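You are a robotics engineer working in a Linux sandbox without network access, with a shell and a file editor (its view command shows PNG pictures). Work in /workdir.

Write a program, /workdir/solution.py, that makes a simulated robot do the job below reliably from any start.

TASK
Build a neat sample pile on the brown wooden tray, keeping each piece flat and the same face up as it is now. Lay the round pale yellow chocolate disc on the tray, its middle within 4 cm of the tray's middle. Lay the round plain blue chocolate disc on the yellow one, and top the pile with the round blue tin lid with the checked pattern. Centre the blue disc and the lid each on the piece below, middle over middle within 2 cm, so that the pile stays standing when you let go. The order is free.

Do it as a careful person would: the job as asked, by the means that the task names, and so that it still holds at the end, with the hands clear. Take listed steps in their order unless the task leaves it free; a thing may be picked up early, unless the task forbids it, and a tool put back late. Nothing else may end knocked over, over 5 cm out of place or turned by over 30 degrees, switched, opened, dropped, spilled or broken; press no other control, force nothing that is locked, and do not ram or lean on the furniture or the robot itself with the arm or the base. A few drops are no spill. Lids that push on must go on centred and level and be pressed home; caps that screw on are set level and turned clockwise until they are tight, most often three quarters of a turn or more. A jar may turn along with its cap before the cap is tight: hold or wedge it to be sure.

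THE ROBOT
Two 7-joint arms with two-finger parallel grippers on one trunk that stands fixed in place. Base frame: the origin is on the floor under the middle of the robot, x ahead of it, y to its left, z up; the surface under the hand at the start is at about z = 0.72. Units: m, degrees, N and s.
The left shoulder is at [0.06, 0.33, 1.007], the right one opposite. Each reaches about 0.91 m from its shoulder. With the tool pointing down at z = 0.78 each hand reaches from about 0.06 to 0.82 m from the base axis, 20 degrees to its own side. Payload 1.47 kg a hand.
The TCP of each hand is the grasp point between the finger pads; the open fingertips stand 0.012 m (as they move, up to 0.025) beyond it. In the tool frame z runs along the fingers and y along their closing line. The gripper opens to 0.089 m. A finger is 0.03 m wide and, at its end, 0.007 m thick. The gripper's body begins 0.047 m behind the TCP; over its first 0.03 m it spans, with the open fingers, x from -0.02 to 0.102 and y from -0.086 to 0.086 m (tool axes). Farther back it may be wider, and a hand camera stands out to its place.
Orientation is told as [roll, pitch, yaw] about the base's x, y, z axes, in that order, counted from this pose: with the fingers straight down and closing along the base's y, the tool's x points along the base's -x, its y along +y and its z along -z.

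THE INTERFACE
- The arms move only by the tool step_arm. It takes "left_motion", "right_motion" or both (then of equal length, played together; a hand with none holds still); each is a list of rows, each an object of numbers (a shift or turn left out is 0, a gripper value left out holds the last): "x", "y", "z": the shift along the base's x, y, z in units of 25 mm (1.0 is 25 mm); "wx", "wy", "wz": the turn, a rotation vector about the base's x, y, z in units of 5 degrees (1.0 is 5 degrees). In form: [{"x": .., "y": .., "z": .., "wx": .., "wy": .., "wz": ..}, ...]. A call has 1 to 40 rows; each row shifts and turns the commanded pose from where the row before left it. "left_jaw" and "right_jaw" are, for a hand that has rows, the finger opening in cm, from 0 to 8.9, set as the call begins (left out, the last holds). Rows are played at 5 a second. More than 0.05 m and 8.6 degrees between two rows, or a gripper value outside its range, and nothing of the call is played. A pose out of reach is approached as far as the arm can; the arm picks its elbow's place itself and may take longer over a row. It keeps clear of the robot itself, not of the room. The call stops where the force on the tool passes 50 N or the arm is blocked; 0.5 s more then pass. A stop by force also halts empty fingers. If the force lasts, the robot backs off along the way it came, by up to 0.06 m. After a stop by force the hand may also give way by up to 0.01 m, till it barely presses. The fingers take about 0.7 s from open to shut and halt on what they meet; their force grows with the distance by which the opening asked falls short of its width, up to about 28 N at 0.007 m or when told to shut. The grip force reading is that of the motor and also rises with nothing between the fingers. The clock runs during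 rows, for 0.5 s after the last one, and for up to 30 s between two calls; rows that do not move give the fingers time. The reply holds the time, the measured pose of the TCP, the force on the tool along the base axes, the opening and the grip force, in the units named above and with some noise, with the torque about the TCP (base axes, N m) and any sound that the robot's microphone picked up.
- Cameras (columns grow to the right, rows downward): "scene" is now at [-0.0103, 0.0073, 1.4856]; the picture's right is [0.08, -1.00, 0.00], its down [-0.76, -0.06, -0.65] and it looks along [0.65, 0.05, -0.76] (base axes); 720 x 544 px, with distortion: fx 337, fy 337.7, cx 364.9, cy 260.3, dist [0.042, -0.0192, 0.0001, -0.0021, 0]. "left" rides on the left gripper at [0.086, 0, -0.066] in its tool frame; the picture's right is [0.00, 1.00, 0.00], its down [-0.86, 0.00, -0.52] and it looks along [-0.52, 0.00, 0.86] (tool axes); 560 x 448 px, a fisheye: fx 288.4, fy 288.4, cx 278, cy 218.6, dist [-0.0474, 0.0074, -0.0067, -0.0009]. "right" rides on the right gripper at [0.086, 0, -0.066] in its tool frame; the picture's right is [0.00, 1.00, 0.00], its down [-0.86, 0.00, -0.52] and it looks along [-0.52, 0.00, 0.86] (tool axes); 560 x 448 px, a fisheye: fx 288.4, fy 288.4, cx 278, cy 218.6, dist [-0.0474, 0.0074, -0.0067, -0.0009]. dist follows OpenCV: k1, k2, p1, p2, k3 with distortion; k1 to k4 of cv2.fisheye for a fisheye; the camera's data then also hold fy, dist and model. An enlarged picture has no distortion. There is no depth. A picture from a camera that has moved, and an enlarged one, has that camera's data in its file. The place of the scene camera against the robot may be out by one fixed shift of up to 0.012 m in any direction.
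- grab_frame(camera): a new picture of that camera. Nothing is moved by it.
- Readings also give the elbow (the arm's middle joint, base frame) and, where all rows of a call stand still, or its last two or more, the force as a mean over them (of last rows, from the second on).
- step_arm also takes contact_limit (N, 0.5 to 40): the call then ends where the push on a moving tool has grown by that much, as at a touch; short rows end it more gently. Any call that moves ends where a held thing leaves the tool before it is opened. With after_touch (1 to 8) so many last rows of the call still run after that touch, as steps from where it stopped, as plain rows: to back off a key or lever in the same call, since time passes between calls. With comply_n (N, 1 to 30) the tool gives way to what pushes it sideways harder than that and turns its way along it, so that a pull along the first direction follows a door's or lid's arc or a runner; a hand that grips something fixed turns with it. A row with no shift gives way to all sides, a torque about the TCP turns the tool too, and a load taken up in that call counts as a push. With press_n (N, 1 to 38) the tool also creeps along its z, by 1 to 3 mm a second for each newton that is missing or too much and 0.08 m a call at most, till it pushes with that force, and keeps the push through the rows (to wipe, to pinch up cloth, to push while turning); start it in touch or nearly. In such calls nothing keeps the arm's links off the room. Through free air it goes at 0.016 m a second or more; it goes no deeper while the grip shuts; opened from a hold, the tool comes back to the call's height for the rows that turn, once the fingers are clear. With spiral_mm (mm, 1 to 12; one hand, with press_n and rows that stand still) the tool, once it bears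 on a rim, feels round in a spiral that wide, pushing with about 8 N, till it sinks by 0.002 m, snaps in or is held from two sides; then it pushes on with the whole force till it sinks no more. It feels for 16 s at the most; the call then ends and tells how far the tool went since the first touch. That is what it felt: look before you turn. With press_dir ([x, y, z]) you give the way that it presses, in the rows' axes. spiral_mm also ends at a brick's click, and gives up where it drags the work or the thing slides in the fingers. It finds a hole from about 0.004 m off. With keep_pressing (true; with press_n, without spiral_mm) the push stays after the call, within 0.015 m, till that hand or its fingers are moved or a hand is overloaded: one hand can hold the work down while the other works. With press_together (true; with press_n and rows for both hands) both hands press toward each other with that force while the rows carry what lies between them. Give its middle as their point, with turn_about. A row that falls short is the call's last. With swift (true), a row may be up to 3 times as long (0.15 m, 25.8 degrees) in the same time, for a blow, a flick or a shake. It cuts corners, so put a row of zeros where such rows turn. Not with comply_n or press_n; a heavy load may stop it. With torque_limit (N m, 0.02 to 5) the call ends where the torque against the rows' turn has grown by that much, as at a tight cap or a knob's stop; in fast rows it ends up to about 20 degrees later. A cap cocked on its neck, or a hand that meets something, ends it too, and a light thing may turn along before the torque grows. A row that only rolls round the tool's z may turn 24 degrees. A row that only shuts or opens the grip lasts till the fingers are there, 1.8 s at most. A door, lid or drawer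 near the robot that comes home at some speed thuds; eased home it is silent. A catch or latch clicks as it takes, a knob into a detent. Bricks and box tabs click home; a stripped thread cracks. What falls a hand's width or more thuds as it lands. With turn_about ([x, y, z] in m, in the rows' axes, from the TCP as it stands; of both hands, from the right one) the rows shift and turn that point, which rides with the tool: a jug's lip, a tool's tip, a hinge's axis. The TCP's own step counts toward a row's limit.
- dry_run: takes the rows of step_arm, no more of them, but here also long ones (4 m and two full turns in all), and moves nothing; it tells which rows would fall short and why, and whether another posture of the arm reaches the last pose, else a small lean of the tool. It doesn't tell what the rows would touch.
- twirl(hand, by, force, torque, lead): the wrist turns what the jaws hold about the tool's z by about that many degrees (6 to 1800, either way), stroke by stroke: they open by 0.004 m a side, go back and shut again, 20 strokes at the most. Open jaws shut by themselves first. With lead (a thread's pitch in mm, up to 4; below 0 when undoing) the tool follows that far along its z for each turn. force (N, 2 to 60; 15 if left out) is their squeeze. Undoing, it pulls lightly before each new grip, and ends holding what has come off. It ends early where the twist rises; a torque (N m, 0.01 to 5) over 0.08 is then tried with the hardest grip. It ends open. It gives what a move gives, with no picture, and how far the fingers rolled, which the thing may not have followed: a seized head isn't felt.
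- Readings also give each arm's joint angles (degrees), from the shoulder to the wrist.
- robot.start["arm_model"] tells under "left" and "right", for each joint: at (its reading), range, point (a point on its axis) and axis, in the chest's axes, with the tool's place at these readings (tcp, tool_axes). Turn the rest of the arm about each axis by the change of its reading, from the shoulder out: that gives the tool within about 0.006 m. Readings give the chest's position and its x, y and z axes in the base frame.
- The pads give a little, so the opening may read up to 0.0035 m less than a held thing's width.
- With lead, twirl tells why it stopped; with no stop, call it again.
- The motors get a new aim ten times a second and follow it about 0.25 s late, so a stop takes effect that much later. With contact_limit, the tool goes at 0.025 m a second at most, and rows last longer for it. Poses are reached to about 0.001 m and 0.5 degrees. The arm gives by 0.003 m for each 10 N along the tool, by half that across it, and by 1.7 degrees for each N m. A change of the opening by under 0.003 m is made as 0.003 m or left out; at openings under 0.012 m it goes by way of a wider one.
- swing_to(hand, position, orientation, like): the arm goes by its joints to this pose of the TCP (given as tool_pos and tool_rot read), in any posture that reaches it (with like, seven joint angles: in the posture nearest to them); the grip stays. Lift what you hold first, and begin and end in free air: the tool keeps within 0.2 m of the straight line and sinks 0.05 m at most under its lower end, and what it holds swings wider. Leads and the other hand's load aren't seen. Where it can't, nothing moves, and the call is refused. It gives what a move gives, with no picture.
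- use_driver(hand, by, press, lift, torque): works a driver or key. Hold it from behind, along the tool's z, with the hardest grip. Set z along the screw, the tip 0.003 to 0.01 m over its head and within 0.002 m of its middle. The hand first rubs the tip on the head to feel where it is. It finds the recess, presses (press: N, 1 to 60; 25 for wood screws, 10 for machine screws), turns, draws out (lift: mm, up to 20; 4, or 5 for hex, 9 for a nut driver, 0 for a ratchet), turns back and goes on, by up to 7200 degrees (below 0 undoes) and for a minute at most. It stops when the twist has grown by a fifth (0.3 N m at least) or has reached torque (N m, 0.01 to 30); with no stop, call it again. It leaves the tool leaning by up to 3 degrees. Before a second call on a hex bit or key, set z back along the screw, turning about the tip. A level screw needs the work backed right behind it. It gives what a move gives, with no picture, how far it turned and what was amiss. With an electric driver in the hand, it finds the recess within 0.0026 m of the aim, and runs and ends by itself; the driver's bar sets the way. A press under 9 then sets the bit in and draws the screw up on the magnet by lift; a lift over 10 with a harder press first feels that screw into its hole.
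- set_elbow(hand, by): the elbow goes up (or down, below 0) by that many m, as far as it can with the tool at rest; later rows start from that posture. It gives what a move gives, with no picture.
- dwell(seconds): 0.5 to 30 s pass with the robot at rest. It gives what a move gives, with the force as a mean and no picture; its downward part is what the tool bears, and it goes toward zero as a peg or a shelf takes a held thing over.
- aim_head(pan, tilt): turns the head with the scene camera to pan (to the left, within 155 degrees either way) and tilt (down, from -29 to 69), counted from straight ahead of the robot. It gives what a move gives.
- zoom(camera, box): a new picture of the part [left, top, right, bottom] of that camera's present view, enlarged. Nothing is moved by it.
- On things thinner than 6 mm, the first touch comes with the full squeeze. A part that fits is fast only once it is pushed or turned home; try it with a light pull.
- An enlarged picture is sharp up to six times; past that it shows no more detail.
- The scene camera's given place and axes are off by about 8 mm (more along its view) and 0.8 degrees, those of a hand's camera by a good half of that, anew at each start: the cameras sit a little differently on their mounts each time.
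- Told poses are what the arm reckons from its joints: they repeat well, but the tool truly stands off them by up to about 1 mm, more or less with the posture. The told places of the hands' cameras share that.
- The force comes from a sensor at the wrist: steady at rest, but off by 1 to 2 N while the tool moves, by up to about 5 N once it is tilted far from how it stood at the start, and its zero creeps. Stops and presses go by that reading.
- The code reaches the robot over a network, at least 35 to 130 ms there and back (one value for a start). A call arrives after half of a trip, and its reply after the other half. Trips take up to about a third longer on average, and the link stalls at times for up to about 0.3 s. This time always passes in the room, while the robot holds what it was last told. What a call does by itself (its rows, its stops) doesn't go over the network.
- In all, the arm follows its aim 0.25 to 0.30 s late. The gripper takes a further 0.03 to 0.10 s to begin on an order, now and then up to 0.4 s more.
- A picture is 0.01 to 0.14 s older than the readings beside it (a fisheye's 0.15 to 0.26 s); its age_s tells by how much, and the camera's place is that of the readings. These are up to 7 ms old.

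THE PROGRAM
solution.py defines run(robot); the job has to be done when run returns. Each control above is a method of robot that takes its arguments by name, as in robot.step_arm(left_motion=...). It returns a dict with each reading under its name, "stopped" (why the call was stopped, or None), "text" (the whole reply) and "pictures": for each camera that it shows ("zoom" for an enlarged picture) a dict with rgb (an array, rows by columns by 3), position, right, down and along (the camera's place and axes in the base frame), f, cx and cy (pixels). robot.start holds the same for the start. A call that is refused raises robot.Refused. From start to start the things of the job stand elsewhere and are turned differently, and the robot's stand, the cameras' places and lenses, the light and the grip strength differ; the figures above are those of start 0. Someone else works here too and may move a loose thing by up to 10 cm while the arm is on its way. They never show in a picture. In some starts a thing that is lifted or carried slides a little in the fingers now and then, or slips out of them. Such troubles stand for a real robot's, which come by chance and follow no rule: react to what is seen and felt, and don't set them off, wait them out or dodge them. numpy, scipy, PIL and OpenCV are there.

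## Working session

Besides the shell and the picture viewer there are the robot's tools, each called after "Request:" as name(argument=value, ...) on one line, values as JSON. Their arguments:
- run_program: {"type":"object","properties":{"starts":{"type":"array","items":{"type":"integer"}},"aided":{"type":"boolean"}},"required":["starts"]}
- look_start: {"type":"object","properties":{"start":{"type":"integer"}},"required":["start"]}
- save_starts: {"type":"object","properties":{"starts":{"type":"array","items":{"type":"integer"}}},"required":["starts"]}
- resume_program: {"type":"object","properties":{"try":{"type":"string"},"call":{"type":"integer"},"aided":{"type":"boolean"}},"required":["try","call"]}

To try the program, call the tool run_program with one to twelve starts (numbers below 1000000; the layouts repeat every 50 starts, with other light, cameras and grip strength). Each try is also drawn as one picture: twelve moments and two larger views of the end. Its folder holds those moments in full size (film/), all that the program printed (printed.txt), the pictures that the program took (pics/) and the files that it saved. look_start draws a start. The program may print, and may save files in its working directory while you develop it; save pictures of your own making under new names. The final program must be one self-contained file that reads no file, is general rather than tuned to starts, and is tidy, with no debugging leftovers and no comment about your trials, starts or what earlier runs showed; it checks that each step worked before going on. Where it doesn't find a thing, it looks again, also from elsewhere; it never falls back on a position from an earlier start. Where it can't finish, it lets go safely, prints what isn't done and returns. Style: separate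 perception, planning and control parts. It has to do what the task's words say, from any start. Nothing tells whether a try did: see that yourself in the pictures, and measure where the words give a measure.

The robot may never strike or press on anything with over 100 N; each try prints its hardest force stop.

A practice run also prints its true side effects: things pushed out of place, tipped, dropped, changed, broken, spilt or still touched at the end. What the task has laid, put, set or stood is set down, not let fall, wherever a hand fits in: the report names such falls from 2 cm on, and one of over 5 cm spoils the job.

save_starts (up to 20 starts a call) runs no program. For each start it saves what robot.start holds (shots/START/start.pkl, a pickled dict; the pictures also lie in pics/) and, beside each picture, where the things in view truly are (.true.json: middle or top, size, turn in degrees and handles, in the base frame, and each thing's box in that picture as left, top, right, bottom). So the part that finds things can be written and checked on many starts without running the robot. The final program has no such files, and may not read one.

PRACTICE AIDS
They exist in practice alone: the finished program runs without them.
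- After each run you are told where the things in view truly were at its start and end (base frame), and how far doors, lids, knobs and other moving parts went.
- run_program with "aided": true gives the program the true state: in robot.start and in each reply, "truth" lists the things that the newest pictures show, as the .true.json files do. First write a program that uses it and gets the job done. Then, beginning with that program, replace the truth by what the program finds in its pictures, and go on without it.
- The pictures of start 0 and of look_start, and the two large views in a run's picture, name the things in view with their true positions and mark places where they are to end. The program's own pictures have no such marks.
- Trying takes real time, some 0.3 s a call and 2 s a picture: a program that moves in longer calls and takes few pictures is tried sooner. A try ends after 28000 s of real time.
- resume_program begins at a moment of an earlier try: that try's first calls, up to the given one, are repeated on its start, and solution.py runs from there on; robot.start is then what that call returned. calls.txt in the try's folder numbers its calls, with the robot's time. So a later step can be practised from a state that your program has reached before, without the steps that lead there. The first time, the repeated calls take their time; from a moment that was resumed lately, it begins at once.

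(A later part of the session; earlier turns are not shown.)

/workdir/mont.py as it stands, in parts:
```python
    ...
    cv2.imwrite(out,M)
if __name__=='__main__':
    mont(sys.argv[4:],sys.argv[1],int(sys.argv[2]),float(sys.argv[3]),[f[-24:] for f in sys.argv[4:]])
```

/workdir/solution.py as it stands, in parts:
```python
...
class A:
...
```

View /workdir/tmp/a.png

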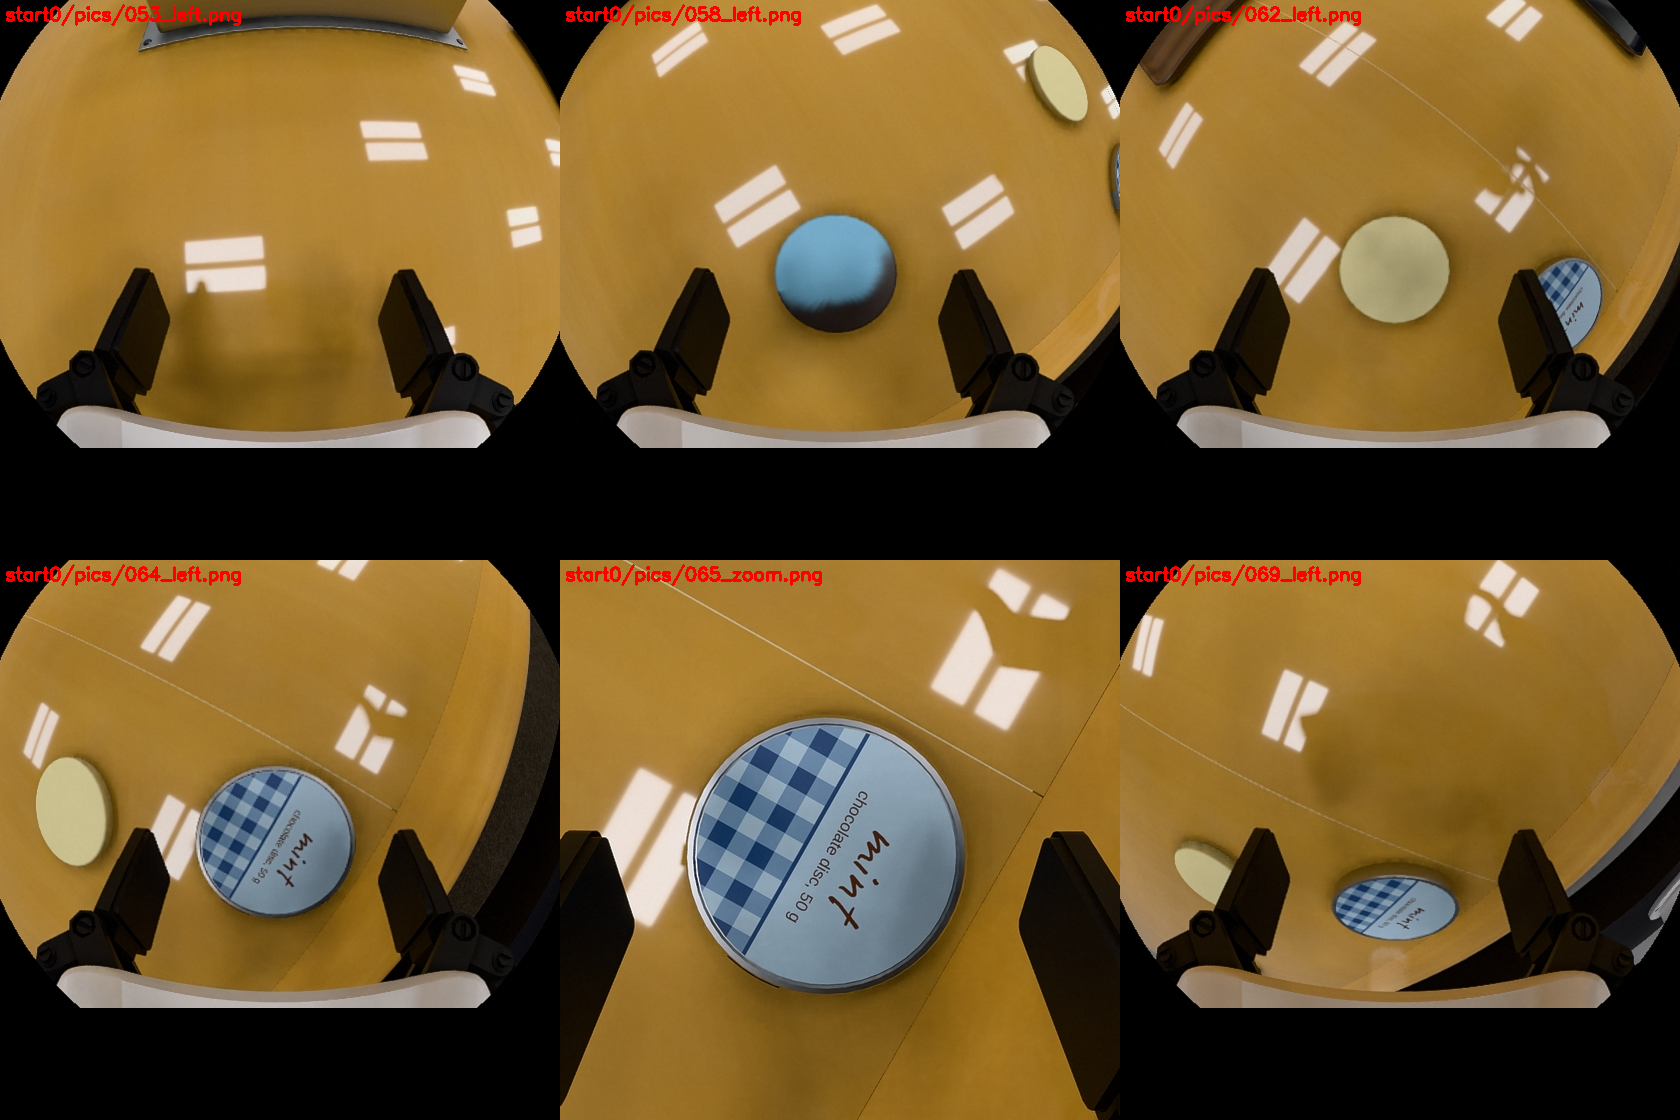

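```bash
cd /workdir; cat > geo.py <<'E'
import numpy as np, cv2, json, pickle
from scipy.spatial.transform import Rotation as Rot
R0=np.diag([-1.,1,-1])
def rmat(rpy): return Rot.from_euler('xyz',rpy,degrees=True).as_matrix()@R0
def load(path):
    d=json.load(open(path+'.json')); d={k:(np.array(v) if isinstance(v,list) else v) for k,v in d.items()}
    d['rgb']=cv2.imread(path+'.png')[:,:,::-1].copy(); return d
def lens(p,c):
    x,y,z=c[...,0],c[...,1],c[...,2]; k=p.get('dist')
    if p.get('model')=='fisheye':
        r=np.maximum(np.hypot(x,y),1e-9); t=np.arctan2(r,z); t2=t*t
        s=t*(1+t2*(k[0]+t2*(k[1]+t2*(k[2]+t2*k[3]))))/r; a,b=x*s,y*s
    else:
        a,b=x/z,y/z
        if k is not None:
            r2=a*a+b*b; s=1+r2*(k[0]+r2*(k[1]+r2*k[4]))
            a,b=a*s+2*k[2]*a*b+k[3]*(r2+2*a*a),b*s+k[2]*(r2+2*b*b)+2*k[3]*a*b
    return np.stack([p['f']*a+p['cx'],p.get('fy',p['f'])*b+p['cy']],-1)
def axes(p): return np.array([p['right'],p['down'],p['along']])
def proj(p,P): return lens(p,(np.asarray(P)-p['position'])@axes(p).T)
E
python3 - <<'E'
from geo import *
for s in range(0,30,3):
    d=pickle.load(open(f'/workdir/shots/{s}/start.pkl','rb'))
    for h in('left','right'):
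        p=d['pictures'][h]; R=rmat(d[h+'_tool_rot']); t=np.array(d[h+'_tool_pos'])
        print(s,h,np.round((p['position']-t)@R,4),np.round(p['along']@R,3),p['f'],p['cx'],p['cy'],p['dist'],p['rgb'].shape)
p=load('/workdir/runs/003_start0/pics/053_left')
g=(np.clip(p['rgb']/255.,0,1)**0.5*255).astype(np.uint8)[:,:,::-1]
a=cv2.resize(g[250:448,20:220],None,fx=4,fy=4,interpolation=cv2.INTER_CUBIC)
z=load('/workdir/runs/003_start0/pics/065_zoom')['rgb'][:,:,::-1]
b=cv2.resize(z[140:450,110:420],(792,792),interpolation=cv2.INTER_CUBIC)
cv2.imwrite('/workdir/tmp/a.png',np.hstack([a,b]))
E
```

```text
0 left [ 0.0857  0.0018 -0.0657] [-0.517 -0.     0.856] 288.4 278.0 218.6 [-0.0474  0.0074 -0.0067 -0.0009] (448, 560, 3)
0 right [ 0.0868 -0.0001 -0.0662] [-0.517  0.     0.856] 288.4 278.0 218.6 [-0.0474  0.0074 -0.0067 -0.0009] (448, 560, 3)
3 left [ 0.0854  0.0016 -0.066 ] [-0.517 -0.002  0.856] 288.4 278.0 218.6 [-0.0474  0.0074 -0.0067 -0.0009] (448, 560, 3)
3 right [ 0.0868  0.0001 -0.0665] [-0.516 -0.002  0.856] 288.4 278.0 218.6 [-0.0474  0.0074 -0.0067 -0.0009] (448, 560, 3)
6 left [ 0.0852  0.0018 -0.0661] [-0.516  0.002  0.857] 288.4 278.0 218.6 [-0.0474  0.0074 -0.0067 -0.0009] (448, 560, 3)
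6 right [ 0.0867  0.0002 -0.0661] [-0.517  0.001  0.856] 288.4 278.0 218.6 [-0.0474  0.0074 -0.0067 -0.0009] (448, 560, 3)
9 left [ 0.0854  0.0014 -0.0663] [-0.518  0.001  0.856] 288.4 278.0 218.6 [-0.0474  0.0074 -0.0067 -0.0009] (448, 560, 3)
9 right [ 0.0868  0.0003 -0.0659] [-0.518 -0.     0.856] 288.4 278.0 218.6 [-0.0474  0.0074 -0.0067 -0.0009] (448, 560, 3)
12 left [ 0.0853  0.0013 -0.0659] [-0.517 -0.002  0.856] 288.4 278.0 218.6 [-0.0474  0.0074 -0.0067 -0.0009] (448, 560, 3)
12 right [ 0.0871  0.0001 -0.0662] [-0.517 -0.003  0.856] 288.4 278.0 218.6 [-0.0474  0.0074 -0.0067 -0.0009] (448, 560, 3)
15 left [ 0.0852  0.0017 -0.0662] [-0.517 -0.001  0.856] 288.4 278.0 218.6 [-0.0474  0.0074 -0.0067 -0.0009] (448, 560, 3)
15 right [ 0.0867  0.0005 -0.0663] [-0.518 -0.     0.855] 288.4 278.0 218.6 [-0.0474  0.0074 -0.0067 -0.0009] (448, 560, 3)
18 left [ 0.0854  0.0014 -0.0662] [-0.518 -0.     0.856] 288.4 278.0 218.6 [-0.0474  0.0074 -0.0067 -0.0009] (448, 560, 3)
18 right [ 0.0867  0.0001 -0.0663] [-0.517 -0.001  0.856] 288.4 278.0 218.6 [-0.0474  0.0074 -0.0067 -0.0009] (448, 560, 3)
21 left [ 0.0852  0.0019 -0.0658] [-0.517 -0.001  0.856] 288.4 278.0 218.6 [-0.0474  0.0074 -0.0067 -0.0009] (448, 560, 3)
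21 right [ 0.0868  0.0001 -0.0664] [-0.517 -0.     0.856] 288.4 278.0 218.6 [-0.0474  0.0074 -0.0067 -0.0009] (448, 560, 3)
24 left [ 0.0853  0.0015 -0.0665] [-0.517  0.     0.856] 288.4 278.0 218.6 [-0.0474  0.0074 -0.0067 -0.0009] (448, 560, 3)
24 right [ 0.0869  0.0002 -0.0662] [-0.518  0.     0.856] 288.4 278.0 218.6 [-0.0474  0.0074 -0.0067 -0.0009] (448, 560, 3)
27 left [ 0.0853  0.0014 -0.066 ] [-0.517  0.     0.856] 288.4 278.0 218.6 [-0.0474  0.0074 -0.0067 -0.0009] (448, 560, 3)
27 right [ 0.0868  0.0002 -0.0662] [-0.517  0.001  0.856] 288.4 278.0 218.6 [-0.0474  0.0074 -0.0067 -0.0009] (448, 560, 3)
```

View /workdir/tmp/a.png

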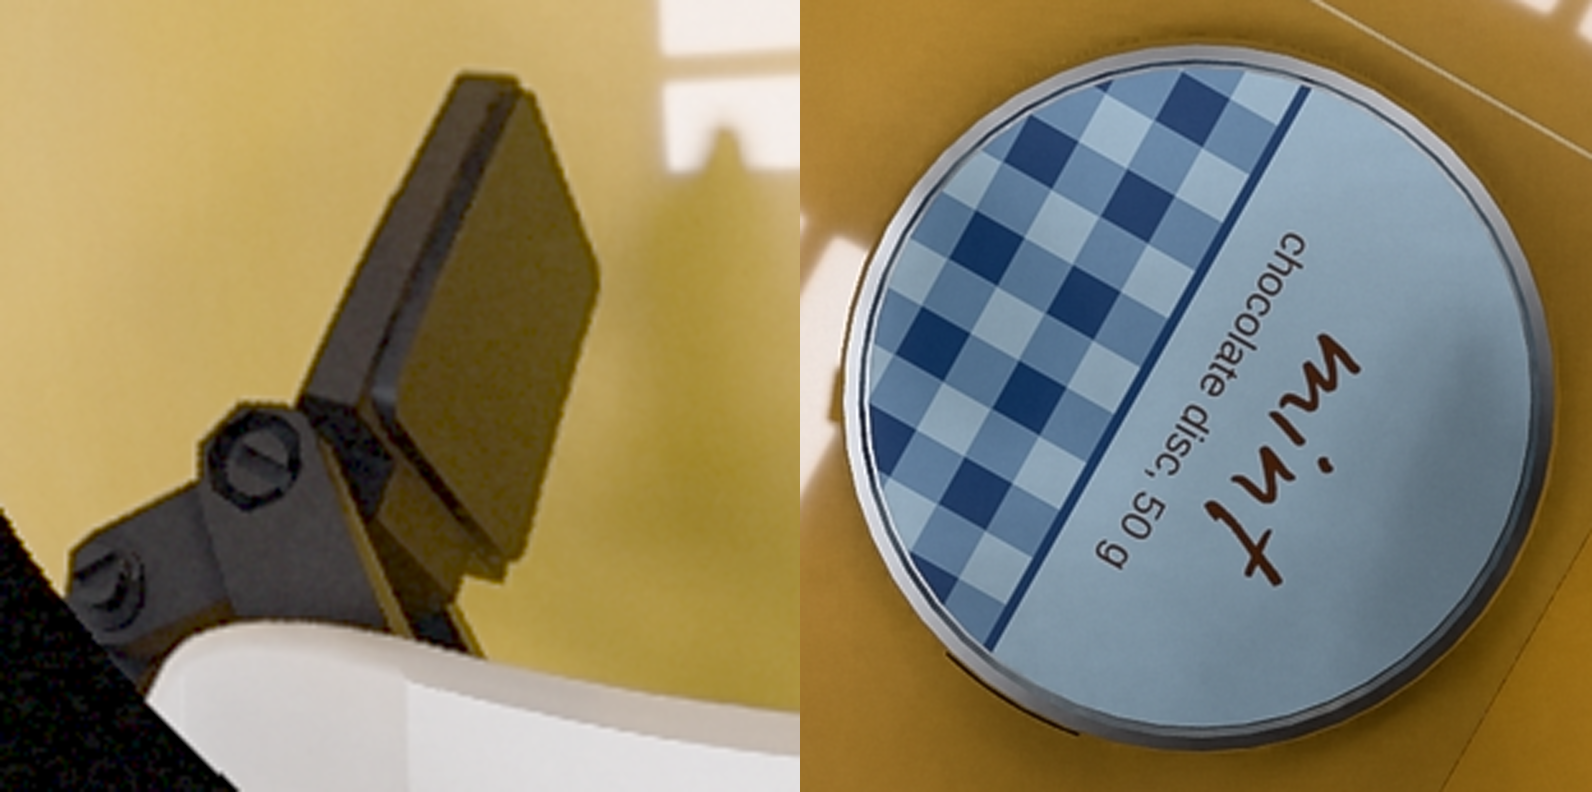

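```bash
cd /workdir; cat > fing.py <<'E'
from geo import *
from scipy.optimize import least_squares
from scipy.ndimage import map_coordinates, gaussian_filter
def edges(m):
    a,b,c,d,e,g,k=m
    E=[]
    for s in(1,-1):
        E+=[((0.011,s*(0.0445+a),0.0123+b),(-0.011,s*(0.0445+a),0.0123+b),(0,-s,1),10),
            ((-0.015+c,s*(0.0445+a),0.008),(-0.015+c,s*(0.0445+a+k),-0.026),(-1,-s,0),12),
            ((0.015,s*(0.0515+d),0.009),(0.015,s*(0.0515+d+e),-0.003),(0,s,0),8),
            ((0.015+g,s*0.0480,0.0123),(0.015+g,s*0.0500,0.0123),(0,0,1),3)]
    P=[];T=[];O=[];I=[]
    for i,(p,q,o,n) in enumerate(E):
        p,q=np.array(p),np.array(q)
        for u in np.linspace(0,1,n): P.append(p+u*(q-p));T.append((q-p)/np.linalg.norm(q-p));O.append(o);I.append(i)
    return np.array(P),np.array(T),np.array(O,float),np.array(I)
class Obs:
    def __init__(s,p,t,R):
        s.p=p; s.c=(p['position']-t)@R; s.A=axes(p)@R
        s.g=gaussian_filter(p['rgb'].max(2).astype(float),0.7)
    def pr(s,P,x): return lens(s.p,((P-s.c)@s.A.T-x[:3])@Rot.from_rotvec(x[3:]).as_matrix())
    def norm(s,P,T,O,x):
        u=s.pr(P,x); t=s.pr(P+T*1e-3,x)-u; n=np.c_[t[:,1],-t[:,0]]; n/=np.linalg.norm(n,axis=1)[:,None]
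        n*=np.sign(((s.pr(P+O*1e-3,x)-u)*n).sum(1))[:,None]; return u,n
    def samp(s,q): return map_coordinates(s.g,[q[...,1],q[...,0]],order=1,mode='nearest')
    def find(s,u,n,w):
        o=np.arange(-w,w+.01,.25); q=u[:,None]+o[None,:,None]*n[:,None]
        ins=s.samp(q-1.25*n[:,None]); out=s.samp(q+1.25*n[:,None])
        d=(out-ins)*(s.samp(q-2.5*n[:,None])<75)
        j=d.argmax(1); ok=d.max(1)>25
        wgt=np.clip(d-0.6*d.max(1,keepdims=True),0,None)*(np.abs(o[None]-o[j][:,None])<2)+1e-9
        return u+((wgt*o).sum(1)/wgt.sum(1))[:,None]*n,ok
    def fit(s,m):
        P,T,O,I=edges(m); x=np.zeros(6); u,n=s.norm(P,T,O,x); tg=u.copy()
        sh=np.stack(np.meshgrid(np.arange(-24,25),np.arange(-24,25)),-1).reshape(-1,2)
        for side in(I<4,I>=4):
            q=u[side][None]+sh[:,None]
            sc=np.clip(s.samp(q+2*n[side])-s.samp(q-2*n[side]),-20,50)*(s.samp(q-2.5*n[side])<75)
            tg[side]+=sh[sc.sum(1).argmax()]
        ok=np.ones(len(P),bool)
        for w in(0,4,2.5,2):
            if w: u,n=s.norm(P,T,O,x); tg,ok=s.find(u,n,w)
            r=least_squares(lambda x:np.r_[((s.pr(P,x)-tg)*n).sum(1)[ok]/0.4,x[:3]/0.003,x[3:]/0.005],x,loss='soft_l1',x_scale=0.003); x=r.x
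        s.x,s.tg,s.n,s.ok=x,tg,n,ok; s.res=((s.pr(P,x)-tg)*n).sum(1); return x
if __name__=='__main__':
    obs=[]
    for st in range(30):
        d=pickle.load(open(f'/workdir/shots/{st}/start.pkl','rb'))
        for h in('left','right'): obs.append(Obs(d['pictures'][h],np.array(d[h+'_tool_pos']),rmat(d[h+'_tool_rot'])))
    m=np.zeros(7)
    for it in range(4):
        for o in obs:o.fit(m)
        I=edges(m)[3]
        print('res by edge',np.round([np.median(np.concatenate([o.res[o.ok&(I==i)] for o in obs])) for i in range(8)],2),'rms',np.round(np.median([np.sqrt(np.mean(o.res[o.ok]**2)) for o in obs]),3))
        def f(v):
            P=edges(v[:7])[0]; X=v[7:].reshape(-1,6)
            return np.concatenate([np.r_[((o.pr(P,x)-o.tg)*o.n).sum(1)[o.ok]/0.4,x[:3]/0.003,x[3:]/0.005] for o,x in zip(obs,X)]+[v[:7]/np.array([.0003,.0005,.001,.002,.003,.002,.001])])
        v=least_squares(f,np.r_[m,np.concatenate([o.x for o in obs])],loss='soft_l1',x_scale=0.003,max_nfev=8).x
        m=v[:7]; print('model mm',np.round(m*1000,2))
    X=np.array([o.fit(m) for o in obs])
    np.set_printoptions(suppress=True,linewidth=150)
    for k in(0,1): print('mean',np.round(X[k::2].mean(0)*1000,2),'sd',np.round(X[k::2].std(0)*1000,2))
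    print([ (int(o.ok.sum()),round(float(np.sqrt(np.mean(o.res[o.ok]**2))),2)) for o in obs])
    print(np.round(X[:8]*1000,1))
E
time python3 fing.py
```

```text
res by edge [-0.19 -0.07 -0.25  0.96 -0.18 -0.04 -0.19  0.93] rms 0.474
model mm [ 0.03  0.22 -0.22  0.1   0.02 -0.5   0.14]
res by edge [-0.02 -0.04 -0.04  0.04  0.    0.    0.01  0.02] rms 0.344
model mm [ 0.26  0.11 -0.55  0.26  0.01 -0.8   0.15]
res by edge [-0.01 -0.05 -0.03  0.01  0.01 -0.01  0.02 -0.01] rms 0.357
model mm [ 0.28  0.13 -0.59  0.25  0.01 -0.82  0.15]
res by edge [-0.01 -0.05 -0.03  0.01  0.01 -0.01  0.01 -0.01] rms 0.358
model mm [ 0.27  0.13 -0.59  0.25  0.01 -0.82  0.15]
mean [-2.18 -1.26  0.12 -0.75  2.   -0.35] sd [2.83 2.82 5.47 3.24 4.47 4.38]
mean [-0.09  0.85  1.44  2.    2.54 -3.74] sd [ 2.95  2.39  5.74  5.51  5.31 17.42]
[(64, 0.37), (66, 0.38), (66, 0.34), (59, 0.37), (65, 0.35), (63, 0.26), (65, 0.41), (66, 0.38), (65, 0.34), (57, 0.44), (66, 0.34), (66, 0.34), (66, 0.35), (65, 0.46), (66, 0.38), (66, 0.36), (66, 0.34), (64, 0.4), (65, 0.36), (64, 0.35), (66, 0.36), (66, 0.37), (65, 0.36), (65, 0.26), (65, 0.34), (66, 0.36), (66, 0.35), (53, 0.95), (66, 0.35), (59, 0.45), (66, 0.37), (66, 0.34), (65, 0.4), (64, 0.31), (65, 0.35), (58, 0.37), (65, 0.37), (66, 0.37), (65, 0.34), (66, 0.34), (65, 0.35), (65, 0.37), (65, 0.35), (56, 0.29), (66, 0.37), (60, 0.29), (66, 0.36), (56, 0.3), (65, 0.36), (59, 0.37), (65, 0.36), (55, 0.38), (66, 0.35), (52, 0.43), (66, 0.36), (66, 0.39), (66, 0.35), (66, 0.34), (65, 0.37), (64, 0.42)]
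[[-0.1  1.8  6.3 -5.3  3.1 -1.7]
 [-1.3  1.2  3.9 -1.2 -3.4 -1.7]
 [-1.9 -3.5 -4.9  2.  -5.8 -3.5]
 [-4.9  1.7  2.  -2.7 -0.8 -0.1]
 [-4.5 -0.6 -1.2 -0.1 -6.2 -2.3]
 [ 3.4  3.2 -3.4  9.2 -0.6 -3.9]
 [-8.8 -0.7  4.8 -5.9  3.2  6.3]
 [-1.9  0.5 -6.3  1.5  6.3 -5.8]]
real	0m32.216s
user	0m35.193s
sys	0m0.624s
```

```bash
cd /workdir; cat > stats.py <<'E'
from geo import *
np.set_printoptions(suppress=True,linewidth=170,precision=2)
def things(st):
    th={}
    for c in('scene','left','right'):
        for t in json.load(open(f'/workdir/shots/{st}/pics/000_{c}.true.json'))['things']:
            th[(t['name'],tuple(t.get('centre',t.get('top'))[:2]))]=t
    ds=sorted([k[1] for k in th if k[0]=='chocolate disc'],key=lambda p:p[1])
    o={'yellow':ds[0],'blue':ds[1],'lid':[k[1] for k in th if k[0]=='tin lid'][0]}
    for k,t in th.items():
        if k[0]=='walnut tray': o['tray']=k[1]; o['tray_yaw']=t['yaw']
    return o
def ortho(p,c,half,step,z):
    g=np.arange(-half,half+1e-9,step); X,Y=np.meshgrid(c[0]+g,c[1]+g,indexing='ij')
    uv=proj(p,np.stack([X,Y,np.full_like(X,z)],-1)).astype(np.float32)
    return cv2.remap(p['rgb'],uv[...,0],uv[...,1],cv2.INTER_LINEAR)
if __name__=='__main__':
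    rows=[]
    for cam in('scene','left','right'):
        for name,half in(('yellow',.07),('blue',.07),('lid',.07),('tray',.18)):
            row=[]
            for st in range(30):
                d=pickle.load(open(f'/workdir/shots/{st}/start.pkl','rb')); p=d['pictures'][cam]; T=things(st)
                row.append(cv2.resize(ortho(p,T[name],half,half/30,0.73),(60,60)))
            rows.append(np.hstack(row))
    cv2.imwrite('/workdir/tmp/a.png',np.vstack(rows)[:,:,::-1])
E
python3 stats.py
```

```text
(no output)
```

View /workdir/tmp/a.png

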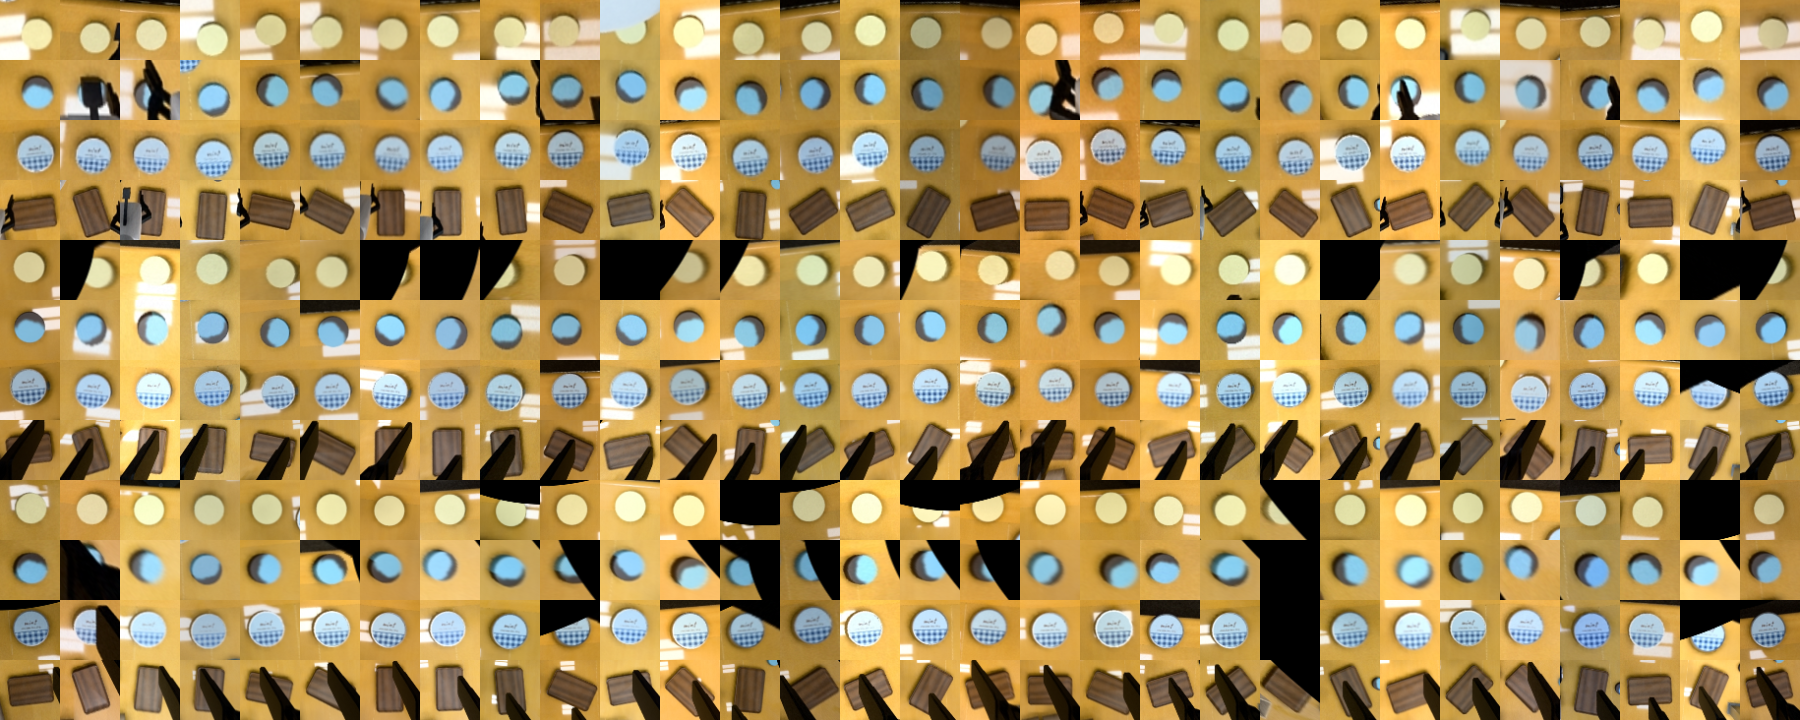

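```bash
cd /workdir; cat > stats2.py <<'E'
from stats import *
def hsv(c):
    return cv2.cvtColor(np.float32(c).reshape(1,1,3)/255,cv2.COLOR_RGB2HSV)[0,0]
out=[]
for cam in('scene','left','right'):
  for st in range(30):
    d=pickle.load(open(f'/workdir/shots/{st}/start.pkl','rb')); p=d['pictures'][cam]; T=things(st)
    O=ortho(p,(0.6,0.0),0.3,0.004,0.72); H=cv2.cvtColor(np.float32(O)/255,cv2.COLOR_RGB2HSV)
    m=(H[...,0]>25)&(H[...,0]<60)&(H[...,1]>0.4)&(H[...,2]>0.4)
    tab=np.median(O[m],0)
    r={'tab':tab}
    for n in('yellow','blue','lid'):
        o=ortho(p,T[n],0.02,0.002,0.73).reshape(-1,3).astype(float)
        if n!='yellow': o=o[(o[:,2]>o[:,0]*0.98)&(o.max(1)>110)]
        r[n]=np.median(o,0) if len(o)>50 else np.zeros(3)
    o=ortho(p,T['tray'],0.06,0.003,0.73).reshape(-1,3).astype(float); o=o[o.max(1)>55]
    r['tray']=np.median(o,0) if len(o)>100 else np.zeros(3)
    g=O[(H[...,1]<0.25)&(H[...,2]>tab.max()/255*1.02)&(O[...,0]>=O[...,2])&(O[...,0]>=O[...,1])]
    r['glare']=np.median(g,0) if len(g)>20 else np.zeros(3)
    out.append((cam,st,r))
    if cam=='scene' and st%2==0 or cam=='left' and st in(2,11,13,17,21,27,20): print(cam,st,' '.join(f"{k}:{v.astype(int)} h{hsv(v)[0]:.0f} s{hsv(v)[1]:.2f}" for k,v in r.items()))
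for k in out[0][2]:
    A=np.array([np.r_[hsv(r[k]),hsv(r[k])[0]-hsv(r['tab'])[0],hsv(r[k])[1]/hsv(r['tab'])[1],hsv(r[k])[2]/hsv(r['tab'])[2]] for c,s,r in out if r[k].max()>30])
    print(k,'h s v dh srel vrel'); print(np.percentile(A,[0,4,50,96,100],axis=0))
E
python3 stats2.py
```

```text
scene 0 tab:[206 157  64] h39 s0.69 yellow:[246 236 177] h51 s0.28 blue:[145 211 246] h200 s0.41 lid:[173 198 215] h204 s0.20 tray:[105  74  42] h30 s0.60 glare:[255 254 242] h55 s0.05
scene 2 tab:[213 165  81] h38 s0.62 yellow:[233 226 178] h52 s0.24 blue:[144 176 197] h204 s0.27 lid:[186 211 230] h206 s0.19 tray:[117  95  76] h28 s0.35 glare:[240 228 216] h30 s0.10
scene 4 tab:[198 150  60] h39 s0.70 yellow:[217 207 148] h51 s0.32 blue:[132 192 213] h196 s0.38 lid:[163 186 195] h197 s0.16 tray:[102  76  49] h31 s0.52 glare:[246 233 211] h38 s0.14
scene 6 tab:[186 139  57] h38 s0.69 yellow:[218 207 153] h50 s0.30 blue:[131 188 216] h200 s0.39 lid:[171 190 205] h206 s0.17 tray:[103  75  54] h26 s0.48 glare:[244 227 211] h29 s0.14
scene 8 tab:[201 154  65] h39 s0.68 yellow:[232 225 165] h54 s0.29 blue:[143 206 233] h198 s0.39 lid:[173 198 214] h203 s0.19 tray:[109  86  66] h28 s0.39 glare:[255 251 232] h50 s0.09
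scene 10 tab:[196 165  84] h43 s0.57 yellow:[219 231 195] h80 s0.16 blue:[131 195 237] h204 s0.45 lid:[154 193 226] h208 s0.32 tray:[105  90  73] h32 s0.30 glare:[217 211 190] h47 s0.12
scene 12 tab:[176 136  54] h40 s0.69 yellow:[207 202 149] h55 s0.28 blue:[120 179 207] h199 s0.42 lid:[169 199 213] h199 s0.21 tray:[93 69 44] h31 s0.53 glare:[242 233 216] h39 s0.11
scene 14 tab:[210 168  75] h41 s0.64 yellow:[240 243 188] h63 s0.23 blue:[142 215 253] h201 s0.44 lid:[180 214 237] h204 s0.24 tray:[113  91  68] h31 s0.40 glare:[254 252 239] h52 s0.06
scene 16 tab:[161 114  40] h37 s0.75 yellow:[187 169 120] h44 s0.36 blue:[105 143 160] h199 s0.34 lid:[144 154 161] h205 s0.11 tray:[84 57 34] h28 s0.60 glare:[211 192 177] h26 s0.16
scene 18 tab:[207 141  51] h35 s0.75 yellow:[236 206 145] h40 s0.39 blue:[146 190 207] h197 s0.29 lid:[160 167 177] h215 s0.10 tray:[107  69  37] h27 s0.65 glare:[255 226 206] h24 s0.19
scene 20 tab:[175 141  58] h43 s0.67 yellow:[222 227 174] h66 s0.23 blue:[125 196 232] h200 s0.46 lid:[166 203 224] h202 s0.26 tray:[93 75 53] h33 s0.43 glare:[239 231 210] h43 s0.12
scene 22 tab:[201 154  65] h39 s0.68 yellow:[234 227 168] h54 s0.28 blue:[142 209 238] h198 s0.40 lid:[176 201 215] h202 s0.18 tray:[118  98  80] h28 s0.32 glare:[255 248 234] h40 s0.08
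scene 24 tab:[197 156  66] h41 s0.66 yellow:[229 229 172] h60 s0.25 blue:[125 192 221] h198 s0.43 lid:[157 189 208] h202 s0.25 tray:[103  82  58] h32 s0.44 glare:[250 246 230] h48 s0.08
scene 26 tab:[187 142  63] h38 s0.66 yellow:[214 206 157] h52 s0.27 blue:[131 188 219] h201 s0.40 lid:[157 183 202] h205 s0.22 tray:[98 74 55] h27 s0.44 glare:[235 224 215] h27 s0.09
scene 28 tab:[234 188  97] h40 s0.59 yellow:[253 254 205] h61 s0.19 blue:[159 217 253] h203 s0.37 lid:[175 211 242] h208 s0.28 tray:[127 106  89] h27 s0.30 glare:[255 253 240] h52 s0.06
left 2 tab:[254 215 111] h44 s0.56 yellow:[255 255 224] h60 s0.12 blue:[188 243 254] h190 s0.26 lid:[228 252 254] h185 s0.10 tray:[63 47 16] h40 s0.75 glare:[0 0 0] h0 s0.00
left 11 tab:[205 156  77] h37 s0.62 yellow:[199 189 142] h49 s0.29 blue:[167 224 245] h196 s0.32 lid:[151 171 183] h203 s0.17 tray:[120  95  71] h29 s0.41 glare:[230 213 193] h32 s0.16
left 13 tab:[181 151  72] h43 s0.60 yellow:[219 232 185] h77 s0.20 blue:[124 198 240] h202 s0.48 lid:[152 190 219] h206 s0.31 tray:[98 84 67] h33 s0.32 glare:[223 215 187] h47 s0.16
left 17 tab:[222 162  70] h36 s0.68 yellow:[240 221 162] h45 s0.32 blue:[151 202 221] h196 s0.31 lid:[181 199 211] h204 s0.14 tray:[120  89  63] h27 s0.47 glare:[245 225 206] h29 s0.16
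left 20 tab:[183 149  66] h43 s0.64 yellow:[227 232 178] h66 s0.23 blue:[131 203 237] h199 s0.45 lid:[169 205 227] h203 s0.26 tray:[105  86  65] h31 s0.38 glare:[238 233 213] h48 s0.11
left 21 tab:[254 210 104] h42 s0.59 yellow:[255 255 234] h60 s0.08 blue:[173 251 255] h183 s0.32 lid:[222 249 254] h189 s0.13 tray:[134 105  78] h29 s0.42 glare:[0 0 0] h0 s0.00
left 27 tab:[250 194  94] h38 s0.62 yellow:[255 255 199] h60 s0.22 blue:[169 232 254] h196 s0.33 lid:[202 229 247] h204 s0.18 tray:[137 112  91] h27 s0.34 glare:[0 0 0] h0 s0.00
tab h s v dh srel vrel
[[34.62  0.56  0.59  0.    1.    1.  ]
 [36.31  0.57  0.67  0.    1.    1.  ]
 [39.26  0.65  0.8   0.    1.    1.  ]
 [42.56  0.72  0.99  0.    1.    1.  ]
 [43.64  0.75  1.    0.    1.    1.  ]]
yellow h s v dh srel vrel
[[40.22  0.08  0.51  5.6   0.14  0.67]
 [44.93  0.15  0.78  7.85  0.25  1.  ]
 [54.44  0.25  0.91 15.12  0.39  1.12]
 [67.27  0.36  1.   26.26  0.49  1.26]
 [80.77  0.49  1.   39.37  0.75  1.3 ]]
blue h s v dh srel vrel
[[182.93   0.26   0.63 140.53   0.39   0.84]
 [191.39   0.3    0.76 153.95   0.45   0.98]
 [200.     0.39   0.91 160.92   0.61   1.12]
 [204.03   0.46   1.   165.2    0.74   1.31]
 [209.76   0.52   1.   168.36   0.91   1.38]]
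lid h s v dh srel vrel
[[184.62   0.06   0.63 140.98   0.08   0.86]
 [192.89   0.1    0.69 154.98   0.15   0.93]
 [205.09   0.21   0.86 165.94   0.31   1.06]
 [211.36   0.29   0.99 173.32   0.49   1.21]
 [215.71   0.36   1.   180.68   0.63   1.28]]
tray h s v dh srel vrel
[[ 20.87   0.22   0.25 -20.53   0.38   0.25]
 [ 23.44   0.25   0.33 -15.07   0.41   0.5 ]
 [ 28.26   0.41   0.44 -10.77   0.63   0.54]
 [ 32.14   0.61   0.55  -7.28   0.86   0.59]
 [ 39.57   0.75   0.57  -4.06   1.33   0.62]]
glare h s v dh srel vrel
[[ 18.26   0.03   0.72 -18.01   0.05   1.02]
 [ 24.1    0.05   0.83 -13.49   0.07   1.09]
 [ 38.     0.1    0.96  -2.05   0.15   1.19]
 [ 55.07   0.19   1.    16.08   0.3    1.36]
 [ 60.     0.23   1.    22.12   0.36   1.38]]
```

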